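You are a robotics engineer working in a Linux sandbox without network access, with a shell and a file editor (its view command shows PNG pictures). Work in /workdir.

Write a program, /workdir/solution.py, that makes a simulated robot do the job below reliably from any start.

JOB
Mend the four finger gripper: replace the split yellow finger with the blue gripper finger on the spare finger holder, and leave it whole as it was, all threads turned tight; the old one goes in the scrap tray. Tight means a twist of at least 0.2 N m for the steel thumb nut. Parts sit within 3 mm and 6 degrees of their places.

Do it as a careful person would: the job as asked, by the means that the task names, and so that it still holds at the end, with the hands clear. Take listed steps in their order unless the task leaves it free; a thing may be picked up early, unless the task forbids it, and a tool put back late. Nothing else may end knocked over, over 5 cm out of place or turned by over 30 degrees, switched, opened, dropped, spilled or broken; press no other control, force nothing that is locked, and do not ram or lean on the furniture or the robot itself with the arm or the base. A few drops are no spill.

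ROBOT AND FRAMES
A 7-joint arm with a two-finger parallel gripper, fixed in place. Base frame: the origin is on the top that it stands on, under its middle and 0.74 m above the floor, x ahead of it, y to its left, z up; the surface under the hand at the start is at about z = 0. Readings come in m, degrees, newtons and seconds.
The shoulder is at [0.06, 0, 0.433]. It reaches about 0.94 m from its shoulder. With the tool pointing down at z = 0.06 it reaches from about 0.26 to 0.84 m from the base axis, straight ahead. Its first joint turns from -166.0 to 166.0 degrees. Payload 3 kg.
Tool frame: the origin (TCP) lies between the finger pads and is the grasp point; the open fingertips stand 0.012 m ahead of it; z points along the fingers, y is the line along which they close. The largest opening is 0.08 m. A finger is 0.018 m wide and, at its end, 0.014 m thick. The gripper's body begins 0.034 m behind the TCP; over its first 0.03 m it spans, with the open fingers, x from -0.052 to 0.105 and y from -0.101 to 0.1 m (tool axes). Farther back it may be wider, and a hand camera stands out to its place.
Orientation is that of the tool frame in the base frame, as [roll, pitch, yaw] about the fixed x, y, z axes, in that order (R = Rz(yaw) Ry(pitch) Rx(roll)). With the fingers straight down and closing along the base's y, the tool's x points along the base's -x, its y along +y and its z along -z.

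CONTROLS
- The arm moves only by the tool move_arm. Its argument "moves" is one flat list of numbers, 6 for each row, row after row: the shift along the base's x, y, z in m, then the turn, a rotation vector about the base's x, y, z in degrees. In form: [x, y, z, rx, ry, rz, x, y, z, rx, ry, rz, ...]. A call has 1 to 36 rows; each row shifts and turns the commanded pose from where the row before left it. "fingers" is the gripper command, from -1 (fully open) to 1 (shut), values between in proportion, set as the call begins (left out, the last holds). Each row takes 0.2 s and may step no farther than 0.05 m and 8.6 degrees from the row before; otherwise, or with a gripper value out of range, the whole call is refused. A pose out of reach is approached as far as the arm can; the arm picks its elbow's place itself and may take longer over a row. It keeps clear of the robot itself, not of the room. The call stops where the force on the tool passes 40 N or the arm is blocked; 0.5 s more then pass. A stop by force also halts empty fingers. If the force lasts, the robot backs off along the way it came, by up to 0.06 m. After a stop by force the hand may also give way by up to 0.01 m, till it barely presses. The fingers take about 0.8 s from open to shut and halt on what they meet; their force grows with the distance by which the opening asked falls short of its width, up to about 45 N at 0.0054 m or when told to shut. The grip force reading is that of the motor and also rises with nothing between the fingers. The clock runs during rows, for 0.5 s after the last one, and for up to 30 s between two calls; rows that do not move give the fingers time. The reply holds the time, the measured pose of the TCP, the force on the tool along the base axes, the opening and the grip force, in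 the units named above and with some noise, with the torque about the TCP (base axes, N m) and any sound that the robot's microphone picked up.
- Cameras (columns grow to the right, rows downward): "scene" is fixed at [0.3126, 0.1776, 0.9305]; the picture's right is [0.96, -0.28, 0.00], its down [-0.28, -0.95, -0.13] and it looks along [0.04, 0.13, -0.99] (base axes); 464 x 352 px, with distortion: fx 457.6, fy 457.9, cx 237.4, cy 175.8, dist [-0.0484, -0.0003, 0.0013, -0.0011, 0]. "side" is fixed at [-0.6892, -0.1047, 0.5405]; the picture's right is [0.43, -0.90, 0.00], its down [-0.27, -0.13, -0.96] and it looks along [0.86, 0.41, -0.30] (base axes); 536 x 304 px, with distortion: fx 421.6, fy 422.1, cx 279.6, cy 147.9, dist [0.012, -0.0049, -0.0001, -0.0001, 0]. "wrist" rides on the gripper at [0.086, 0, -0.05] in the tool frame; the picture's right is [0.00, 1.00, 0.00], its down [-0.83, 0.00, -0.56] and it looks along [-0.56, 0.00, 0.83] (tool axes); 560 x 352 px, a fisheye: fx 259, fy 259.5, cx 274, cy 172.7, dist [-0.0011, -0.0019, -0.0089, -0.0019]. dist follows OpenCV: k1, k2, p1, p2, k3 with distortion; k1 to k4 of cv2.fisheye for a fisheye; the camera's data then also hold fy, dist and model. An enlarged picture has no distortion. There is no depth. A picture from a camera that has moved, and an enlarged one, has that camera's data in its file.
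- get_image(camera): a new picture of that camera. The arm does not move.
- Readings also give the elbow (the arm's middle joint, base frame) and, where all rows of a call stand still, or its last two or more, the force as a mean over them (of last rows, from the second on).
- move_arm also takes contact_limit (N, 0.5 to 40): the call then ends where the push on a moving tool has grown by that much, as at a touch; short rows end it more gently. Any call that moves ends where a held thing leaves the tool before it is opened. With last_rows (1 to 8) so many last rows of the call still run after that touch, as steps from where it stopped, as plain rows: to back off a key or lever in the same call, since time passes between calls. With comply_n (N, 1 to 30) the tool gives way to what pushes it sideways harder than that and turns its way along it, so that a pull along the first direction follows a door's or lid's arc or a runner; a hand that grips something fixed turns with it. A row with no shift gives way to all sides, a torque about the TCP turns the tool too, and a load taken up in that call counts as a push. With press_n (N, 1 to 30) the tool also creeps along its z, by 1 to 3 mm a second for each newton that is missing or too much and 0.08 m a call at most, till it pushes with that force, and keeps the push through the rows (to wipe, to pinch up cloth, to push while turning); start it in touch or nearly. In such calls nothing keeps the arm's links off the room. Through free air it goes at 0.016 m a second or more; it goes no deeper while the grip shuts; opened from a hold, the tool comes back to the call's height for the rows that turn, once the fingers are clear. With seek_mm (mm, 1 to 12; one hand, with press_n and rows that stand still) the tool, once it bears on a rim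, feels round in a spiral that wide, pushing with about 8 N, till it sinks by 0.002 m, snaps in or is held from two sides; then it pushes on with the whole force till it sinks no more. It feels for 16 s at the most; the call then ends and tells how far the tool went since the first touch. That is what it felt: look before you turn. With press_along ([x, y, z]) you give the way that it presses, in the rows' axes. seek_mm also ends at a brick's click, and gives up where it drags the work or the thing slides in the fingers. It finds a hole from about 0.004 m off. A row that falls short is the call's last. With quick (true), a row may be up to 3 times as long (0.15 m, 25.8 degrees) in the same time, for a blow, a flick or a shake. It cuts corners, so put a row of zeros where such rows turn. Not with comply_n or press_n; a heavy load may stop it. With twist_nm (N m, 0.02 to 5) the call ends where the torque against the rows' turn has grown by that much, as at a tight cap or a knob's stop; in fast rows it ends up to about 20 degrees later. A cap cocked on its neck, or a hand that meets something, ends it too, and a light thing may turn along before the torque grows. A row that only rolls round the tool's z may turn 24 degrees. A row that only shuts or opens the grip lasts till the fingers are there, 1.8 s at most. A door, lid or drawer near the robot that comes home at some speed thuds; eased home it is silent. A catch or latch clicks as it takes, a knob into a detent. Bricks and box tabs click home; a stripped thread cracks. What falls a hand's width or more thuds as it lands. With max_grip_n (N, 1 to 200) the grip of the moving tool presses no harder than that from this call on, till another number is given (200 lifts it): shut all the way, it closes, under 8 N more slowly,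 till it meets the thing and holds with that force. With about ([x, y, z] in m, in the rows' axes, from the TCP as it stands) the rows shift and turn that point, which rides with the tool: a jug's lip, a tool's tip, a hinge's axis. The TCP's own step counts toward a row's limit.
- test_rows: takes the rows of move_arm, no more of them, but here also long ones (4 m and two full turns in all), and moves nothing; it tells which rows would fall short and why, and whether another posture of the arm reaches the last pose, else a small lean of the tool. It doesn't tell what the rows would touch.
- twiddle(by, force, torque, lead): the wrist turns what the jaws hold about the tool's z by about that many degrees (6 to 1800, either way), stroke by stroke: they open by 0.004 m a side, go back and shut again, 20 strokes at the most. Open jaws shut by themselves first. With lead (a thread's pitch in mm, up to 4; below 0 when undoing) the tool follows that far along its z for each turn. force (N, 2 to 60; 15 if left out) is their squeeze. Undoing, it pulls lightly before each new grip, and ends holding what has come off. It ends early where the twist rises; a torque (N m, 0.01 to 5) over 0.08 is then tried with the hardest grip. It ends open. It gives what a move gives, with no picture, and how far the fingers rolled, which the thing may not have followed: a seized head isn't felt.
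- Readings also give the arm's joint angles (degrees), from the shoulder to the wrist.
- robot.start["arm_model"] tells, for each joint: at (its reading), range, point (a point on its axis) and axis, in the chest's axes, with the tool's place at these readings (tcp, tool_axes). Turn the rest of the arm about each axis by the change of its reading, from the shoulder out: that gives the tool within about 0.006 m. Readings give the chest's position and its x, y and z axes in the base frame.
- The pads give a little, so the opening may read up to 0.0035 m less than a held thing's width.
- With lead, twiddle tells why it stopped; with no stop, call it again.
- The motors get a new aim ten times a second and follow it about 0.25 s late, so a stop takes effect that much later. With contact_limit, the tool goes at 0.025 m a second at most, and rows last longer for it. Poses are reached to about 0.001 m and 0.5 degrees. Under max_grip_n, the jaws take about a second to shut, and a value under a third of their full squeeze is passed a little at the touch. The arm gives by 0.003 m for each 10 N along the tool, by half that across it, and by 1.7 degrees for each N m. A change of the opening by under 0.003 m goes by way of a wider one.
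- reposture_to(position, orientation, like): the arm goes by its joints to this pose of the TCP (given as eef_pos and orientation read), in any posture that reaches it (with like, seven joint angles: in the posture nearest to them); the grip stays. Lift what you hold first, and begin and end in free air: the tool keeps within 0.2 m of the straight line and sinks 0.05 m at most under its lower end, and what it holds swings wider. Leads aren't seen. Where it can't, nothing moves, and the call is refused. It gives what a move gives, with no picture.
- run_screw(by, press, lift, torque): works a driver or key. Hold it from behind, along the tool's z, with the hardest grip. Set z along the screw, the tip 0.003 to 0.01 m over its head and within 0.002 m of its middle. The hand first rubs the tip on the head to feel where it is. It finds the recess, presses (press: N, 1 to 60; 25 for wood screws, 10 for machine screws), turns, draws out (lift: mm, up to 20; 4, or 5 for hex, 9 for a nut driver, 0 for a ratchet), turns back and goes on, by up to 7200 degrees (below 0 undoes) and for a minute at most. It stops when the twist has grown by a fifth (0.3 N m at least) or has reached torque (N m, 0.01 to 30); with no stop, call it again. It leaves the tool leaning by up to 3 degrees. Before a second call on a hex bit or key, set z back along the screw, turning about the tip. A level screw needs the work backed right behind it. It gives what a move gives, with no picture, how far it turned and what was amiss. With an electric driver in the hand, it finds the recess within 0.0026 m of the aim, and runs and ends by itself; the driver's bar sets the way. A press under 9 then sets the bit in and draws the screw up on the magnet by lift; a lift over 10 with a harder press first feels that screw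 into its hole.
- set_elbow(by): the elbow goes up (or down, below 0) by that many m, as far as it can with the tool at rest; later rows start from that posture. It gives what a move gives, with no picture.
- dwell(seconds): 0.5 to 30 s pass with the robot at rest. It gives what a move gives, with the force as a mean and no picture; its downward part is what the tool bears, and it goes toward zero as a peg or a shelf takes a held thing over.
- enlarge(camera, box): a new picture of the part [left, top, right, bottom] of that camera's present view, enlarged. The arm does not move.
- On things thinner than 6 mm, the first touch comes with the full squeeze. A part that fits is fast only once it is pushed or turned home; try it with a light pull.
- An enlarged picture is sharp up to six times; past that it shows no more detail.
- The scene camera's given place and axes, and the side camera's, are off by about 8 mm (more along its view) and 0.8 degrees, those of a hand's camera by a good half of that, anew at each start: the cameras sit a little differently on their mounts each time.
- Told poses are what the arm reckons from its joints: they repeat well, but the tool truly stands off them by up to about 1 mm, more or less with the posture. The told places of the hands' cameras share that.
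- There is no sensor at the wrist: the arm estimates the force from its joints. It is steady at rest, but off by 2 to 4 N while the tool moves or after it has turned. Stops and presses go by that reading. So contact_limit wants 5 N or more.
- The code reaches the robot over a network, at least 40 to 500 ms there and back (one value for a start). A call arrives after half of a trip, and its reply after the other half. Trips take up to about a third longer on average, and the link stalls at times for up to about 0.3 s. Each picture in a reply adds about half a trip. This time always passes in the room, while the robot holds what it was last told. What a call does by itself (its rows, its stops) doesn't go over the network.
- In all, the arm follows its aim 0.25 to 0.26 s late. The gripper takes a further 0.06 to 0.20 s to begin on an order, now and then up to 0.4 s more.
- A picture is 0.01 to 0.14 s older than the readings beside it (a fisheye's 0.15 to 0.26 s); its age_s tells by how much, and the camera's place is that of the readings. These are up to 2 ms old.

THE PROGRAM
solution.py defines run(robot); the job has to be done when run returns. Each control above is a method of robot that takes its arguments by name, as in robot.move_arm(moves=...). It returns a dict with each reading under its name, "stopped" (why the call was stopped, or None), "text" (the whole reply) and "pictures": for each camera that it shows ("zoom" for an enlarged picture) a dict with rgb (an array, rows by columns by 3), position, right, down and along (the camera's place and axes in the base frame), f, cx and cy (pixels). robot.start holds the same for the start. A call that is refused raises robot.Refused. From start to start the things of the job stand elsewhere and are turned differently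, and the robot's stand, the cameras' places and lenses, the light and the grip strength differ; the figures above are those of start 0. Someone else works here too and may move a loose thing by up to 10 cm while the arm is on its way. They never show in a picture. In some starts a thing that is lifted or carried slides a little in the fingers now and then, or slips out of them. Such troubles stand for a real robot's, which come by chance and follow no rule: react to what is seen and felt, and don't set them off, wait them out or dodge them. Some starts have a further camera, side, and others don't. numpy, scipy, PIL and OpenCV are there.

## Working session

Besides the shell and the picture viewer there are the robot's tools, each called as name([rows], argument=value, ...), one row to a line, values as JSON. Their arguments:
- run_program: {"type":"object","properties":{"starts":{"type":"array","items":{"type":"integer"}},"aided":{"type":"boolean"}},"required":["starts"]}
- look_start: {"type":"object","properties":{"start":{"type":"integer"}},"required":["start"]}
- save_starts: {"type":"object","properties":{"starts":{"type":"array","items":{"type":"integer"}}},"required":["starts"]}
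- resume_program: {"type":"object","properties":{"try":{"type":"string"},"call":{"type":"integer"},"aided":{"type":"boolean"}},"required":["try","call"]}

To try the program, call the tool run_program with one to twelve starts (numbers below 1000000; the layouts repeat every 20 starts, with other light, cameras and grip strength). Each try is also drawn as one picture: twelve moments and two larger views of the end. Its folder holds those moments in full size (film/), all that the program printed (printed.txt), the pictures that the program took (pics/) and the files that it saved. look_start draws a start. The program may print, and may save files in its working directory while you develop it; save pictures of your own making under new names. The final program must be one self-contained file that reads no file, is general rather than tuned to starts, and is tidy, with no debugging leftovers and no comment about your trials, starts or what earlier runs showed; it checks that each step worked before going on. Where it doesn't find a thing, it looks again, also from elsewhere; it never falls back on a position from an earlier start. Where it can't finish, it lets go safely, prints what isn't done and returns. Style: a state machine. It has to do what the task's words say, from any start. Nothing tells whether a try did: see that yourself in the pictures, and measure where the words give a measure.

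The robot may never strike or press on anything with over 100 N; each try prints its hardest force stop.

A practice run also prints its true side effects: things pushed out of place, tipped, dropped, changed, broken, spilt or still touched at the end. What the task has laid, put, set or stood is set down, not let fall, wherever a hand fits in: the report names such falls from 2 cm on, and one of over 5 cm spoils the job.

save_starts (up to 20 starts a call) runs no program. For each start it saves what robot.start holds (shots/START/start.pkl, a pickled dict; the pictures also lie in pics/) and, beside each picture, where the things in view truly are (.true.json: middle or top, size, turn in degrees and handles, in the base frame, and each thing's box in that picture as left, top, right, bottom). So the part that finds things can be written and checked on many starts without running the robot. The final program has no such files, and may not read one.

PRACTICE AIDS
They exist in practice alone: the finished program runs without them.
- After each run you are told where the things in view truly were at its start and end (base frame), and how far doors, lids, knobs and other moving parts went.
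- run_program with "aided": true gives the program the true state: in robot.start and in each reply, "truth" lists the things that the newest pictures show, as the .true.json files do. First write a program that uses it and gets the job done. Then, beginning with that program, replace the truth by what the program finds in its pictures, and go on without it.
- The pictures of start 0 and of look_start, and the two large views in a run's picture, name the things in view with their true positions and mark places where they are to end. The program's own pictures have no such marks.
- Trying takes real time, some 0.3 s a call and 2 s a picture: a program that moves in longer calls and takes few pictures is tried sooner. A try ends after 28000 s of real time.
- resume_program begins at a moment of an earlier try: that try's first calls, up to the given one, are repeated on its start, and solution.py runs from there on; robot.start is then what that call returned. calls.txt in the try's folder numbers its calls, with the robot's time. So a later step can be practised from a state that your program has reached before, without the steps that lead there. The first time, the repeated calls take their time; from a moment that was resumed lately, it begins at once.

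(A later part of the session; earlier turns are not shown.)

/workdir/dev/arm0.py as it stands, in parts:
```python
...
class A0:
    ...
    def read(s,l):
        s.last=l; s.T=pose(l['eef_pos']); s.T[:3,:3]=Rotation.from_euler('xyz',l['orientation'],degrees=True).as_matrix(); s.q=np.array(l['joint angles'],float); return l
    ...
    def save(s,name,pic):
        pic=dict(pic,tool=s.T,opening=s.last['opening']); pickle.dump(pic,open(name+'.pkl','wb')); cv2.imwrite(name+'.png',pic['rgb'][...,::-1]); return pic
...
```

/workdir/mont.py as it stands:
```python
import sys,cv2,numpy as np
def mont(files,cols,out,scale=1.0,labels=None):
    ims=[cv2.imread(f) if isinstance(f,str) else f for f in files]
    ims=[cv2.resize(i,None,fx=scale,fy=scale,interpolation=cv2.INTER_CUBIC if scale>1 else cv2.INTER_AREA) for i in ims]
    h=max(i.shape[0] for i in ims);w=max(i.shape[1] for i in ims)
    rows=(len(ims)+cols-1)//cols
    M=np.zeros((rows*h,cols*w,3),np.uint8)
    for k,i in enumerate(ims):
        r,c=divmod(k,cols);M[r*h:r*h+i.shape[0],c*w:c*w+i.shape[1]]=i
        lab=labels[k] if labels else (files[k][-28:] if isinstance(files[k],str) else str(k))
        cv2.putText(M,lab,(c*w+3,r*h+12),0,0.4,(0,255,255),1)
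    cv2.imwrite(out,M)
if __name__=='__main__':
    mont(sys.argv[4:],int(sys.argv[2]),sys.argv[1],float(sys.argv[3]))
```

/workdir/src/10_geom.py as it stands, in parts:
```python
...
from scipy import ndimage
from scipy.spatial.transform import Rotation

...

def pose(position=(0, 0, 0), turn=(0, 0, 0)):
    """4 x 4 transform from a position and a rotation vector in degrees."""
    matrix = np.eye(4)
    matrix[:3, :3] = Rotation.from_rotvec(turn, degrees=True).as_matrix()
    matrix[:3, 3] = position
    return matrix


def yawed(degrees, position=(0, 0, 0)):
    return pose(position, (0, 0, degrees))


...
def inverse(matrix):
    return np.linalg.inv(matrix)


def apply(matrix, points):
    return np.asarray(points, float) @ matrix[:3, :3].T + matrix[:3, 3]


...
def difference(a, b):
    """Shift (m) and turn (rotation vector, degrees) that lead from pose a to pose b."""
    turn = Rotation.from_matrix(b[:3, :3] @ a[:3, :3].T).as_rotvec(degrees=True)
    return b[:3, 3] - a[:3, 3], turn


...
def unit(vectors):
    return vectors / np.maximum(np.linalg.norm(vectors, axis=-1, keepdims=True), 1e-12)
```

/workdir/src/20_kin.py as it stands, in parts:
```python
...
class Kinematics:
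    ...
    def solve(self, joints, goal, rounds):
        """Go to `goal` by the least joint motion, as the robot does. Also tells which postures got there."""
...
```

View /workdir/v/a.png

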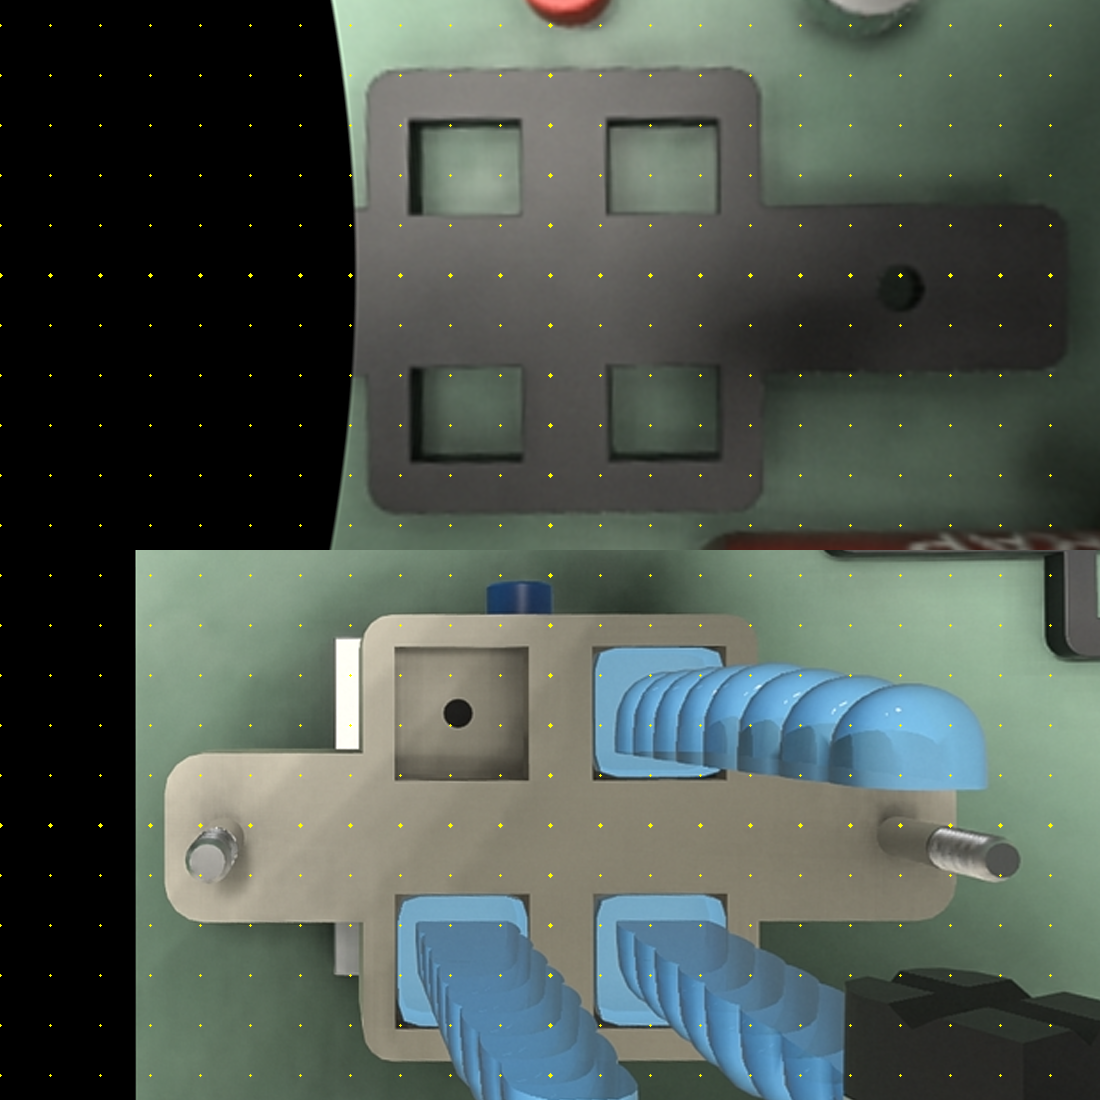

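```bash
cd /workdir; sed -i 's/^from scipy.spatial.transform import Rotation/from scipy.spatial import ConvexHull\nfrom scipy.spatial.transform import Rotation/' src/10_geom.py
cat > src/30_shapes.py <<'E'


# ---------------------------------------------------------------- shapes

def oblong(x, y, corner=0.0, middle=(0, 0)):
    """Outline of a rectangle with half sides x and y and rounded corners."""
    angles = np.radians([a + b for a in (0, 90, 180, 270) for b in ((0, 30, 60, 90) if corner else (45,))])
    signs = np.repeat([(1, 1), (-1, 1), (-1, -1), (1, -1)], len(angles) // 4, axis=0)
    return middle + signs * (x - corner, y - corner) + corner * np.c_[np.cos(angles), np.sin(angles)]


def circle(radius, middle=(0, 0), count=24):
    angles = np.linspace(0, 2 * np.pi, count, endpoint=False)
    return middle + radius * np.c_[np.cos(angles), np.sin(angles)]


def level(outline, *heights):
    """The outline laid at each height: an edge, or the corners of a prism."""
    return np.vstack([np.c_[outline, np.full(len(outline), z)] for z in heights])


def box(xs, ys, zs):
    return np.array([(x, y, z) for x in xs for y in ys for z in zs])


class Shape:
    """Convex solids, with the sharp edges and round flanks by which a camera can tell their pose."""

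    def __init__(self, solids, edges=(), flanks=(), spacing=0.002):
        hulls = [ConvexHull(corners) for corners in solids]
        self.corners = [hull.points[hull.vertices] for hull in hulls]
        self.planes = [np.unique(hull.equations.round(6), axis=0) for hull in hulls]
        self.triangles = np.vstack([hull.points[hull.simplices] for hull in hulls])
        self.extent = np.vstack(self.corners).min(0), np.vstack(self.corners).max(0)
        points, tangents = [np.zeros((0, 3))], [np.zeros((0, 3))]
        for loop in edges:
            for a, b in zip(loop, np.roll(loop, -1, 0)):
                count = int(max(1, round(np.linalg.norm(b - a) / spacing)))
                points.append(a + (b - a) * (np.arange(count)[:, None] + 0.5) / count)
                tangents.append(np.tile(unit(b - a), (count, 1)))
        self.edges, self.tangents = np.vstack(points), np.vstack(tangents)
        self.flanks = np.vstack([np.zeros((0, 6)), *flanks])

    def cloud(self, spacing):
        """Points spread over the surface."""
        points = []
        for a, b, c in self.triangles:
            count = int(max(np.linalg.norm([b - a, c - a, c - b], axis=1)) / spacing) + 1
            i, j = np.array([(i, j) for i in range(count + 1) for j in range(count + 1 - i)]).T / count
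            points.append(a + i[:, None] * (b - a) + j[:, None] * (c - a))
        points = np.vstack(points)
        spread = points[np.unique(np.round(points / spacing), axis=0, return_index=True)[1]]
        return np.vstack([spread, *self.corners])

    def gap(self, points, within=0.03):
        """Least distance from the points to the shape, up to `within`; below 0 inside."""
        near = points[((points > self.extent[0] - within) & (points < self.extent[1] + within)).all(1)]
        return min((near @ planes[:, :3].T + planes[:, 3]).max(1).min(initial=within) for planes in self.planes)

    def hides(self, points, eye, slack):
        """Which points lie behind the shape, grown by `slack`, as seen from the eye."""
        hidden = np.zeros(len(points), bool)
        for planes in self.planes:
            height = points @ planes[:, :3].T + planes[:, 3] - slack
            rise = (eye - points) @ planes[:, :3].T + 1e-12
            crossing = -height / rise
            hidden |= np.where(rise < 0, crossing, 0).max(1, initial=0) < np.where(rise > 0, crossing, 1).min(1, initial=1)
        return hidden


def flank(outline, *heights):
    """Points on an upright round wall, each with its outward normal."""
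    tangent = unit(np.roll(outline, -1, 0) - np.roll(outline, 1, 0))
    normals = np.c_[tangent[:, 1], -tangent[:, 0], np.zeros(len(outline))]
    return np.hstack([level(outline, *heights), np.tile(normals, (len(heights), 1))])


def cross_outline(length, corner):
    block, bar = oblong(0.040, 0.045, 0.006), oblong(length, 0.017, corner)
    quarter = np.vstack([bar[:4], [(0.040, 0.017)], block[:4]])
    half = np.vstack([quarter, quarter[::-1] * (-1, 1)])
    return np.vstack([half, -half]), block, bar


# The gripper to be mended, in its own frame: x along the studs' line, z up from the table.
SLOTS = [(x, y) for x in (-0.020, 0.020) for y in (-0.025, 0.025)]
STUDS = [(-0.068, 0.0), (0.068, 0.0)]
POCKET_Z, BODY_Z, PLATE_Z, SPACER_Z, NUT_Z, STUD_Z = 0.066, 0.072, 0.076, 0.085, 0.0975, 0.103


def make_plate():
    outline, block, bar = cross_outline(0.102, 0.006)
    holes = [oblong(0.0115, 0.0096, middle=(x, 1.008 * y)) for x, y in SLOTS]
    holes += [circle(0.0045, stud, 12) for stud in STUDS]
    return Shape([level(part, -0.004, 0.004) for part in (block, bar)],
                 [level(loop, z) for loop in [outline, *holes] for z in (-0.004, 0.004)], spacing=0.003)


def make_body():
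    outline, block, bar = cross_outline(0.080, 0.008)
    solids = [level(block, 0.05, BODY_Z), level(bar, 0.05, BODY_Z), level(circle(0.04, count=12), 0, 0.05),
              box((-0.047, 0.047), (-0.047, 0.047), (0, 0.012)), box((-0.018, -0.002), (0, 0.058), (0.015, 0.04))]
    pockets = [oblong(0.0135, 0.0135, middle=slot) for slot in SLOTS]
    return Shape(solids, [level(loop, BODY_Z) for loop in [outline, *pockets]])


def make_finger():
    """Standing on its flange, the bellows towards +x."""
    def section(z):
        radius = np.interp(z, (0.011, 0.091), (0.0105, 0.0083))
        angles = np.linspace(-np.pi / 2, np.pi / 2, 41)
        return np.vstack([(-0.0075, -radius), np.c_[radius * np.cos(angles) - 0.002, radius * np.sin(angles)], (-0.0075, radius)])

    flange = oblong(0.013, 0.013, 0.004)
    stem = np.vstack([level(section(z)[np.r_[0, 1:42:5, 42]], z) for z in (0.006, 0.093)] + [level(section(0.1)[::7] * 0.6, 0.098)])
    beads = [flank(section(z), z)[2:-2] for z in np.linspace(0.011, 0.091, 9)]
    return Shape([level(flange, 0, 0.006), stem], [level(flange, 0), level(flange, 0.006)], beads)


PLATE, BODY, FINGER = make_plate(), make_body(), make_finger()
STUD = Shape([level(circle(0.004, count=12), BODY_Z, STUD_Z)], [level(circle(0.003, count=12), STUD_Z)],
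             [flank(circle(0.004, count=60), *np.linspace(0.083, 0.1, 6))])
NUT = Shape([level(circle(0.0128, count=12), -0.0035, 0.0075), level(circle(0.008, count=12), -0.0075, 0)],
            [level(circle(radius), z) for radius, z in ((0.0121, 0.0075), (0.005, 0.0075), (0.0128, -0.0035), (0.008, -0.0075))],
            [flank(circle(0.0128, count=60), -0.002, 0.002, 0.006)])
SPACER = Shape([level(circle(0.01, count=12), -0.005, 0.005)],
               [level(circle(radius), side * z) for radius, z in ((0.01, 0.0042), (0.0045, 0.005)) for side in (-1, 1)],
               [flank(circle(0.01, count=60), -0.002, 0.002)])
TRAY = Shape([level(oblong(0.075, 0.055, 0.008), 0, 0.03)], [level(oblong(0.075, 0.055, 0.008), 0.03)], spacing=0.006)

# The robot's own hand, in the tool frame; a jaw is given for the opening 0.
PALM = Shape([box((-0.019, 0.019), (-0.102, 0.102), (-0.034, -0.06)), box((-0.03, 0.03), (-0.102, 0.102), (-0.06, -0.105)),
              box((-0.053, -0.02), (-0.016, 0.016), (-0.044, -0.082)), box((0.074, 0.106), (-0.015, 0.015), (-0.042, -0.075)),
              np.vstack([box((0.02, 0.03), (-0.012, 0.012), (-0.085, -0.105)), box((0.075, 0.09), (-0.012, 0.012), (-0.06, -0.08))]),
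              level(circle(0.052, count=12), -0.1, -0.2)])
JAW = Shape([box((-0.009, 0.009), (0, 0.014), (-0.012, 0.012)),
             np.vstack([box((-0.009, 0.009), (0.004, 0.015), (-0.008,)), box((-0.0105, 0.0105), (0.01, 0.029), (-0.034,))])])
E
cat > src/40_vision.py <<'E'


# ---------------------------------------------------------------- pictures

class View:
    """A picture with its camera. `mount` corrects the camera's told pose, in the camera's own axes."""

    def __init__(self, picture, mount=np.eye(4)):
        self.rgb = np.asarray(picture["rgb"])
        self.size = np.array(self.rgb.shape[1::-1])
        self.told = pose(picture["position"])
        axes = np.array([picture["right"], picture["down"], picture["along"]]).T
        self.told[:3, :3] = Rotation.from_matrix(axes).as_matrix()
        self.frame = self.told @ mount
        self.focal = np.array([picture["f"], picture.get("fy", picture["f"])])
        self.centre = np.array([picture["cx"], picture["cy"]])
        self.fisheye = picture.get("model") == "fisheye"
        self.lens = np.array(picture.get("dist", np.zeros(5)), float)
        self.screens = []
        self.blurs = {}

    @property
    def eye(self):
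        return self.frame[:3, 3]

    def project(self, points):
        x, y, z = np.moveaxis((points - self.eye) @ self.frame[:3, :3], -1, 0)
        radius = np.hypot(x, y) + 1e-12
        angle = np.minimum(np.arctan2(radius, z), 1.4 if self.fisheye else 1.0)
        if self.fisheye:
            length = angle * np.polyval([*self.lens[::-1], 1], angle ** 2)
        else:
            length = np.tan(angle) * np.polyval([*self.lens[1::-1], 1], np.tan(angle) ** 2)
        return np.stack([x, y], -1) * (length / radius)[..., None] * self.focal + self.centre

    def shows(self, pixels, border=3):
        inside = ((pixels > border) & (pixels < self.size - 1 - border)).all(-1)
        if self.fisheye:
            inside &= np.linalg.norm(pixels - self.centre, axis=-1) < self.focal[0]
        return inside

    def hidden(self, points, screens, slack):
        hidden = np.zeros(len(points), bool)
        for shape, place in screens:
            back = inverse(place)
            hidden |= shape.hides(apply(back, points), apply(back, self.eye), slack)
        return hidden

    def blurred(self, sigma):
        key = round(2 * np.log2(max(sigma, 0.7)))
        if key not in self.blurs:
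            self.blurs[key] = cv2.GaussianBlur(np.sqrt(self.rgb.astype(np.float32) + 10), (0, 0), 2 ** (key / 2))
        return self.blurs[key]


def sample(image, pixels):
    grid = pixels.reshape(len(pixels), -1, 2).astype(np.float32)
    values = cv2.remap(image, grid, None, cv2.INTER_LINEAR, borderMode=cv2.BORDER_REPLICATE)
    return values.reshape(pixels.shape[:-1] + image.shape[2:])


def visible_edges(view, things, screens):
    """Points on the edges and outlines of the things that the view shows, with their directions."""
    points, tangents = [], []
    for shape, place in things:
        flanks, normals = apply(place, shape.flanks[:, :3]), shape.flanks[:, 3:] @ place[:3, :3].T
        rays = unit(flanks - view.eye)
        grazing = np.abs((rays * normals).sum(1)) < 0.06 * np.linalg.norm(np.cross(rays, place[:3, 2]), axis=1)
        points += [apply(place, shape.edges), flanks[grazing]]
        tangents += [shape.tangents @ place[:3, :3].T, unit(np.cross(rays, normals)[grazing])]
    points, tangents = np.vstack(points), np.vstack(tangents)
    keep = view.shows(view.project(points)) & (np.abs((unit(points - view.eye) * tangents).sum(1)) < 0.95)
    points, tangents = points[keep], tangents[keep]
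    keep = ~view.hidden(points, things, -0.0005) & ~view.hidden(points, screens, -0.0003) & ~view.hidden(points, view.screens, 0.001)
    return points[keep], tangents[keep]


OFFSETS = np.linspace(-1, 1, 41)


def edge_profiles(view, things, screens, origin, reach):
    """For each edge point, the contrast found across it within `reach`, and how the point answers to
    a shift and turn of the things (6 columns) and of the camera (6 columns)."""
    points, tangents = visible_edges(view, things, screens)
    if len(points) < 2:
        return np.zeros((0, len(OFFSETS))), np.zeros((0, 12)), np.zeros(0)
    across = unit(np.cross(tangents, points - view.eye))
    pixels = view.project(points)
    lengthwise = unit(view.project(points + 1e-4 * tangents) - pixels)
    normal = lengthwise[:, ::-1] * (1, -1)
    scale = ((view.project(points + 1e-4 * across) - pixels) * normal).sum(1) / 1e-4
    blur = max(0.7, np.median(np.abs(scale)) * reach / 20)
    line = pixels[:, None] + (scale * reach)[:, None, None] * OFFSETS[:, None] * normal[:, None]
    image, step, side = view.blurred(blur), blur * normal[:, None], 2 * blur * lengthwise[:, None]
    change = sum(sample(image, line + k * side + step) - sample(image, line + k * side - step) for k in (-1, 0, 1)) / 3
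    drift = (sample(image, line + side / 2) - sample(image, line - side / 2))
    contrast = np.maximum(np.linalg.norm(change, axis=2) - np.linalg.norm(drift, axis=2), 0) * view.shows(line)
    axes = view.frame[:3, :3]
    answer = np.hstack([across, np.cross(points - origin, across), -across @ axes, -np.cross(points - view.eye, across) @ axes])
    answer[:, [3, 4, 5, 9, 10, 11]] *= np.pi / 180
    return contrast, answer, 1 / np.abs(scale)


def best_shift(contrast, answer, reach):
    """The change, in units of its likely size, that lays the most edge points on edges."""
    strength = np.pad(contrast / (contrast + 1.0), ((0, 0), (1, 1)))
    rows, random = np.arange(len(strength)), np.random.default_rng(0)
    tries = np.vstack([np.zeros(answer.shape[1]), random.uniform(-1, 1, (2500, answer.shape[1]))])
    for spread in (0.2, 0.1, 0.05, 0.02):
        columns = np.clip(np.rint((tries @ answer.T / reach + 1) * (len(OFFSETS) - 1) / 2) + 1, 0, len(OFFSETS) + 1)
        score = strength[rows, columns.astype(int)].mean(1) * (1 - 0.03 * (tries ** 2).sum(1))
        best = tries[np.argsort(-score)[:20]]
        tries = np.vstack([best, np.repeat(best, 30, 0) + spread * random.normal(size=(600, answer.shape[1]))])
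    return best[0]


def nearest_edges(contrast, reach):
    """How far from each point the likeliest edge lies, and how clear it is."""
    peaks = (contrast[:, 1:-1] > contrast[:, :-2]) & (contrast[:, 1:-1] >= contrast[:, 2:])
    clear = peaks * contrast[:, 1:-1] / (contrast[:, 1:-1] + 0.4)
    column = np.argmax(clear * np.exp(-2 * OFFSETS[1:-1] ** 2), 1)
    rows = np.arange(len(contrast))
    before, at, after = (contrast[rows, column + k] for k in (0, 1, 2))
    between_samples = np.clip((after - before) / (2 * (2 * at - before - after) + 1e-9), -0.5, 0.5)
    return reach * (OFFSETS[column + 1] + between_samples * (OFFSETS[1] - OFFSETS[0])), clear[rows, column]


def fit(parts, place, views, doubt, screens=(), camera_doubt=(0, 0)):
    """Pose at which the edges of the parts (shapes with poses relative to `place`) match the views.

    `doubt` tells how far `place` may be off along and about the base axes (m, degrees); with
    `camera_doubt` the camera's mount is corrected too. Also gives the share of the edges that was found.
    """
    doubt = np.r_[doubt, np.repeat(camera_doubt, 3)]
    free, total = doubt > 0, np.zeros(np.count_nonzero(doubt))
    reach, searched = None, 0
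    for remaining in range(7, -1, -1):
        things = [(shape, place @ offset) for shape, offset in parts]

        def measure(distance):
            found = [edge_profiles(view, things, screens, place[:3, 3], distance) for view in views]
            contrast, answer, pixel = (np.concatenate(column) for column in zip(*found))
            return contrast, answer[:, free] * doubt[free], pixel

        if reach is None:
            _, answer, pixel = measure(0.002)
            if len(answer) < 12:
                return place, 0.0
            finest = max(0.0007, 2.5 * np.median(pixel))
            reach = first = max(finest, 1.2 * np.percentile(np.linalg.norm(answer, axis=1), 90))
        contrast, answer, pixel = measure(reach)
        if len(answer) < 12:
            return place, 0.0
        distance, clear = nearest_edges(contrast, reach)
        noise = np.hypot(0.00015, 0.6 * pixel)
        if remaining == 0:
            return place, float(np.mean((clear > 0.45) & (np.abs(distance) < 2 * noise)))
        if searched < 2 and reach > 1.5 * finest:
            change = best_shift(contrast, answer * reach / first, reach) * reach / first
            searched += 1
        else:
            change = np.zeros(len(total))
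            for _ in range(6):
                weight = clear ** 2 / (noise ** 2 + (distance - answer @ change) ** 2) / 4
                normal = (answer.T * weight) @ answer + np.eye(len(total))
                change = np.linalg.solve(normal, (answer.T * weight) @ distance - total)
        total += change
        step = np.zeros(12)
        step[free] = change * doubt[free]
        place = pose(place[:3, 3] + step[:3], step[3:6]) @ pose(-place[:3, 3]) @ place
        for view in views:
            view.frame = view.frame @ pose(step[6:9], step[9:])
        reach = max(finest, reach / 2.5)
E
cat > dev/ov.py <<'E'
import pickle,glob,sys,time
from mont import mont
for f in sorted(glob.glob('src/*.py')): exec(open(f).read())
np.set_printoptions(precision=4,suppress=True,linewidth=200)
L=lambda f:pickle.load(open(f,'rb'))
def jaws(tool,op): return [(JAW,tool@yawed(a)@pose((0,op/2,0))) for a in (0,180)]
def VW(f,mount=np.eye(4)):
    p=L(f); v=View(p,mount); v.tool=p.get('tool'); v.opening=p.get('opening')
    if v.tool is not None and np.linalg.norm(v.eye-v.tool[:3,3])<0.15: v.screens=jaws(v.tool,v.opening)
    return v
def draw(v,things,screens=(),k=2,wire=(),crop=None):
    im=cv2.resize(np.ascontiguousarray(v.rgb[...,::-1]),None,fx=k,fy=k,interpolation=cv2.INTER_CUBIC)
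    if things:
        P,T=visible_edges(v,things,screens)
        for p in v.project(P): cv2.circle(im,tuple(int(x) for x in np.round(((p+0.5)*k-0.5)*8)),10,(255,0,255),-1,cv2.LINE_AA,3)
    for sh,pl in wire:
        for c in sh.corners:
            h=cv2.convexHull(np.round((v.project(apply(pl,c))+0.5)*k).astype(np.int32)); cv2.polylines(im,[h],True,(0,255,255),1,cv2.LINE_AA)
    if crop:
        c=((v.project(P).min(0)+v.project(P).max(0))/2*k).astype(int); x,y=np.clip(c-crop//2,0,np.maximum(np.array(im.shape[1::-1])-crop,0)); im=im[y:y+crop,x:x+crop]
    return im
def slot(i): return yawed(90*np.sign(SLOTS[i][1]),(*SLOTS[i],POCKET_Z))
E
cat > t9.py <<'E'
exec(open('dev/ov.py').read())
A=yawed(45,(0.3359,0.2864,0))
vs=[VW('runs/013_start18/%s.pkl'%n) for n in ('pocket2','y0z','pocket','y4z')]
scr=[(FINGER,A@slot(i)) for i in range(4) if i!=1]+[(STUD,A@pose((*s,0))) for s in STUDS]
t=time.time(); P,q=fit([(BODY,np.eye(4))],A,vs,[1e-5,1e-5,0,0,0,0],scr,(0.006,0.6)); print(q,time.time()-t,difference(np.eye(4),inverse(vs[0].told)@vs[0].frame))
M=inverse(vs[0].told)@vs[0].frame; np.save('dev/m18.npy',M)
ims=[draw(v,[(BODY,P)]+scr,wire=v.screens,k=1.4) for v in vs]
mont(ims,2,'v/a.png',1,list('abcd'))
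E
python3 t9.py
```

```text
0.9318181818181818 0.36896657943725586 (array([ 0.0023, -0.0023, -0.0021]), array([-0.0284,  0.0859,  0.0477]))
```

View /workdir/v/a.png

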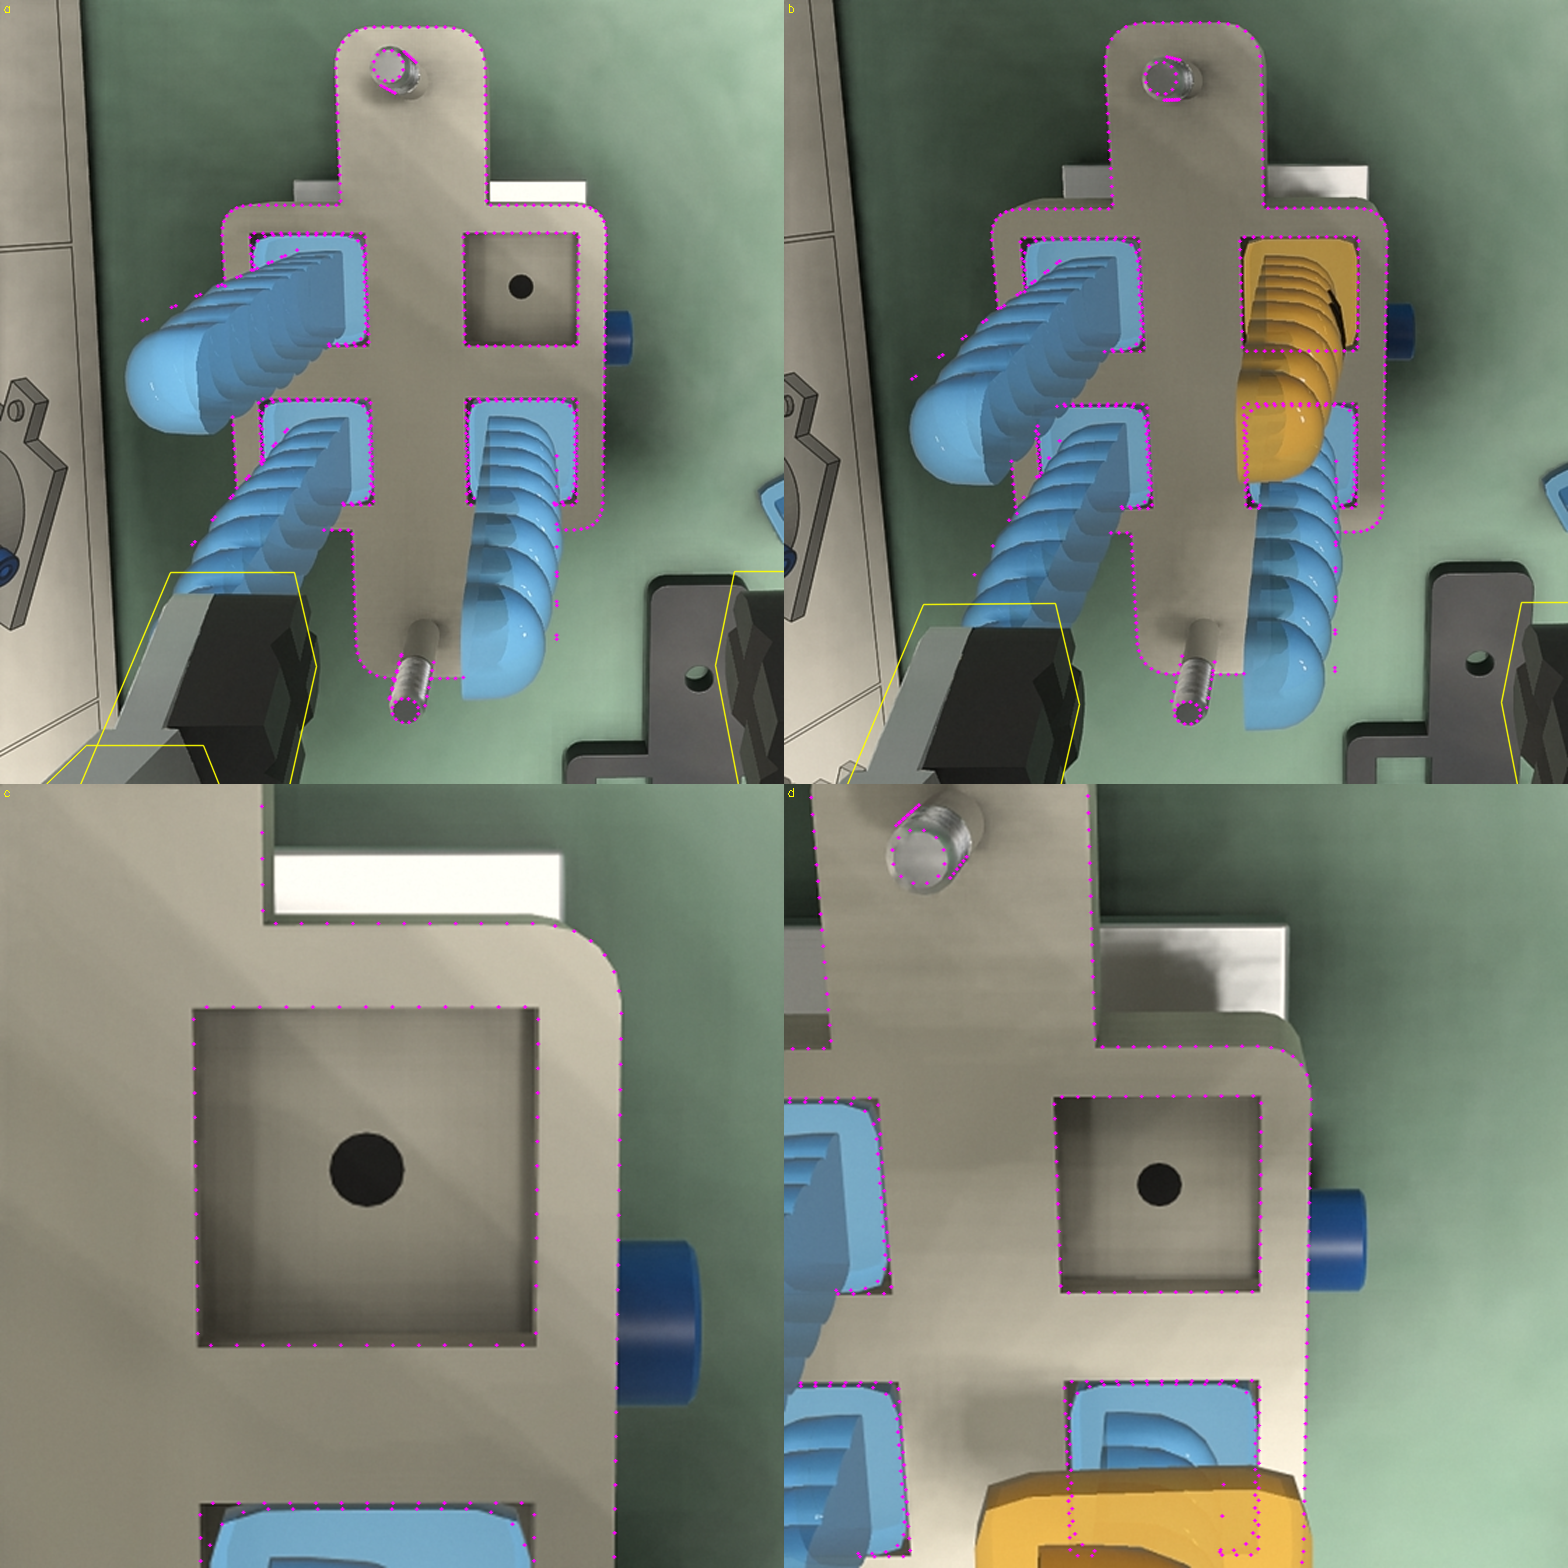

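```bash
cd /workdir; cat > t10.py <<'E'
exec(open('dev/ov.py').read())
A=yawed(45,(0.3359,0.2864,0)); M=np.load('dev/m18.npy')
def plane(v,T,ax,off,a0,a1,b0,b1,res=0.0001):
    aa,bb=np.meshgrid(np.arange(a0,a1,res),np.arange(b1,b0,-res)); P=np.zeros(aa.shape+(3,))
    i,j=[k for k in range(3) if k!=ax]; P[...,i]=aa;P[...,j]=bb;P[...,ax]=off
    im=sample(np.ascontiguousarray(v.rgb[...,::-1]),v.project(apply(T,P)))
    for a in np.arange(np.ceil(a0*200),a1*200)/200:
        for b in np.arange(np.ceil(b0*200),b1*200)/200: cv2.circle(im,(int(round((a-a0)/res)),int(round((b1-b)/res))),2 if abs(a)<1e-6 or abs(b*100-round(b*100))<1e-6 else 1,(0,0,255),-1)
    return im
if __name__=='__main__':
  ims=[]
  v=VW('runs/013_start18/pocket2.pkl',M); ims.append(plane(v,A@slot(0),0,-0.0075,-0.016,0.016,-0.002,0.102))
  v=VW('runs/015_start18/ya.pkl',M); ims.append(plane(v,A@slot(1),1,0,-0.016,0.016,-0.002,0.102))
  v=VW('runs/015_start18/sa.pkl',M); ims.append(plane(v,yawed(74,(0.296,0.415,0)),1,0,-0.016,0.016,-0.002,0.102))
  vs=[VW('runs/013_start18/%s.pkl'%n) for n in ('y0s','y1s','y4s')]
  scr=[(FINGER,A@slot(i)) for i in range(4)]
  P,q=fit([(BODY,np.eye(4))],A,vs,[1e-5,1e-5,0,0,0,0],scr,(0.003,0.8)); print(q)
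  ims.append(plane(vs[1],A@slot(3)@yawed(-30),0,0,-0.016,0.016,-0.002,0.102))
  v=VW('runs/013_start18/pocket2.pkl',M); ims.append(plane(v,A@slot(3),2,0.006,-0.016,0.016,-0.016,0.016))
  ims[-1]=np.vstack([ims[-1],plane(v,A@slot(0),2,0.006,-0.016,0.016,-0.016,0.016),plane(v,A@slot(0),2,0.09,-0.016,0.016,-0.016,0.016)])
  mont(ims,5,'v/a.png',1,list('abcde'))
E
python3 t10.py
```

```text
0.9070294784580499
```

View /workdir/v/a.png

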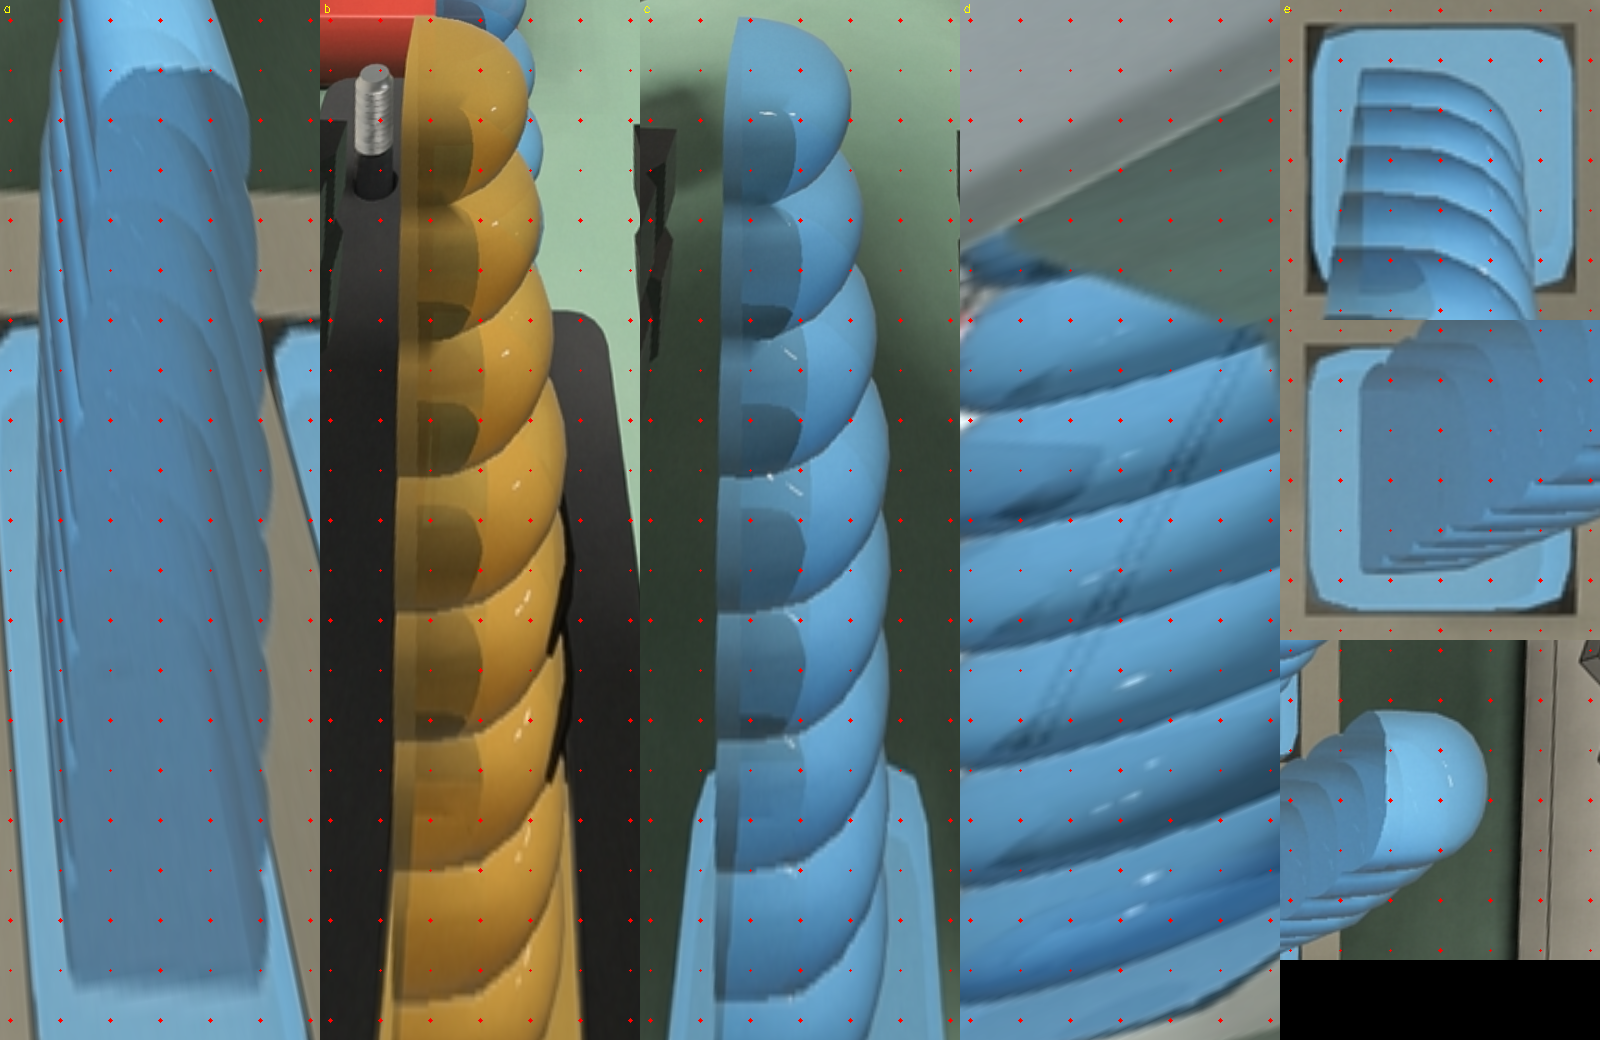

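```bash
cd /workdir; python3 - <<'E'
s=open('src/30_shapes.py').read()
a=s.index('def flank('); b=s.index('def cross_outline')
s=s[:a]+'''def flank(outline, *heights):
    """Outermost points of an upright round wall, each with its outward normal."""
    normals = circle(1.0, count=60)
    points = level(outline[np.argmax(normals @ outline.T, 1)], *heights)
    return np.hstack([points, level(normals, *np.zeros(len(heights)))])


'''+s[b:]
a=s.index('def make_finger'); b=s.index('PLATE, BODY, FINGER')
s=s[:a]+'''def make_finger():
    """Standing on its flange, the bellows towards +x."""
    def section(z, count):
        front, side = (np.interp(z, (0.012, 0.055, 0.092), sizes) for sizes in ((0.0087, 0.0083, 0.0048), (0.0105, 0.0101, 0.0075)))
        angles = np.linspace(-np.pi / 2, np.pi / 2, count)
        belly = np.c_[(front + 0.002) * np.cos(angles) - 0.002, side * np.sin(angles)]
        return np.vstack([(-0.008, 0.0004 - side), belly, (-0.008, side - 0.0004)])

    corner = np.array([(0.013, 0.008), (0.0118, 0.0118), (0.008, 0.013)])
    flange = np.vstack([apply(yawed(turn), level(corner, 0))[:, :2] for turn in (0, 90, 180, 270)])
    stem = [level(section(z, 7), z) for z in (0.006, 0.055, 0.094)] + [level(oblong(0.004, 0.004, middle=(-0.004, 0)), 0.098)]
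    beads = [flank(section(z, 41), z - 0.001, z + 0.001) for z in np.linspace(0.0118, 0.0923, 8)]
    return Shape([level(flange, 0, 0.006), np.vstack(stem)], [level(flange, 0), level(flange, 0.006)], beads)


'''+s[b:]
open('src/30_shapes.py','w').write(s)
E
cat > t11.py <<'E'
exec(open('dev/ov.py').read())
A=yawed(45,(0.3359,0.2864,0)); M=np.load('dev/m18.npy'); I=np.eye(4)
ims=[]
def show(f,shape,P,doubt,scr=(),k=1.4,more=()):
    v=VW('runs/'+f+'.pkl',M); t=time.time(); Q,q=fit([(shape,I)],P,[v],doubt,scr); d=difference(P,Q); print(f,round(q,2),d[0]*1000,d[1],round(time.time()-t,2),'in tool',apply(inverse(v.tool),Q[:3,3])*1000)
    ims.append(draw(v,[(shape,Q)]+list(more),scr,wire=v.screens,k=k,crop=520))
D3=[0.003,0.003,0,0,0,0]
show('011_start18/nut_table',NUT,pose((0.407,0.569,0.0075)),D3)
show('011_start18/held_nut',NUT,pose((0.384,0.3345,0.128)),[0.002,0.002,0.003,0,0,0])
show('011_start18/spacer_table',SPACER,pose((0.202,0.393,0.005)),D3)
show('011_start18/spacer_on',SPACER,A@pose((-0.068,0,0.085)),D3,[(STUD,A@pose((-0.068,0,0)))],more=[(STUD,A@pose((-0.068,0,0)))])
show('011_start18/held_spacer',SPACER,A@pose((-0.068,0,0.114)),[0.002,0.002,0.003,0,0,0])
show('013_start18/p2z',PLATE,A@pose((0,0,0.206)),[0.002,0.002,0.002,2,2,2],k=0.93)
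show('013_start18/y3z',FINGER,A@pose((-0.02,0.025,0.086),(0,0,90)),[0.002,0.002,0.002,3,3,3],k=0.93)
show('015_start18/sa',FINGER,yawed(74,(0.296,0.415,0)),[0.002,0.002,0,0,0,3],k=0.93)
show('015_start18/sc',FINGER,yawed(74,(0.296,0.415,0.177)),[0.002,0.002,0.002,3,3,3],k=0.93)
mont(ims,3,'v/a.png',1,list('abcdefghi'))
E
python3 t11.py
```

```text
011_start18/nut_table 0.66 [0.675  0.5062 0.    ] [0. 0. 0.] 0.04 in tool [-17.8185  -0.4698  44.0662]
011_start18/held_nut 0.45 [-1.5515  0.9005 -1.8968] [0. 0. 0.] 0.03 in tool [-2.5668  1.1407  8.7515]
011_start18/spacer_table 1.0 [2.1265 0.7833 0.    ] [0. 0. 0.] 0.03 in tool [-12.345    1.374   49.9644]
011_start18/spacer_on 0.96 [1.8156 0.6513 0.    ] [0. 0. 0.] 0.02 in tool [-10.1837   0.9828  38.6153]
011_start18/held_spacer 0.84 [ 1.8909 -0.1482  0.1516] [0. 0. 0.] 0.02 in tool [-1.4119  0.6147 10.602 ]
013_start18/p2z 0.97 [-0.5168  1.0208 -0.6061] [-0.2848 -0.1719  0.1595] 0.11 in tool [78.9212  0.2698 40.9224]
013_start18/y3z 0.85 [0.5249 1.0326 0.8628] [-1.4075 -3.655  -0.122 ] 0.03 in tool [-14.796   -2.0852  76.2314]
015_start18/sa 0.79 [0.3092 0.6583 0.    ] [ 0.      0.     -0.2438] 0.03 in tool [-13.6276   1.3887  77.1029]
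015_start18/sc 0.76 [ 0.276  -0.0386  0.2786] [-1.9657 -0.0806  0.0188] 0.04 in tool [-13.8308   0.5925  76.6834]
```

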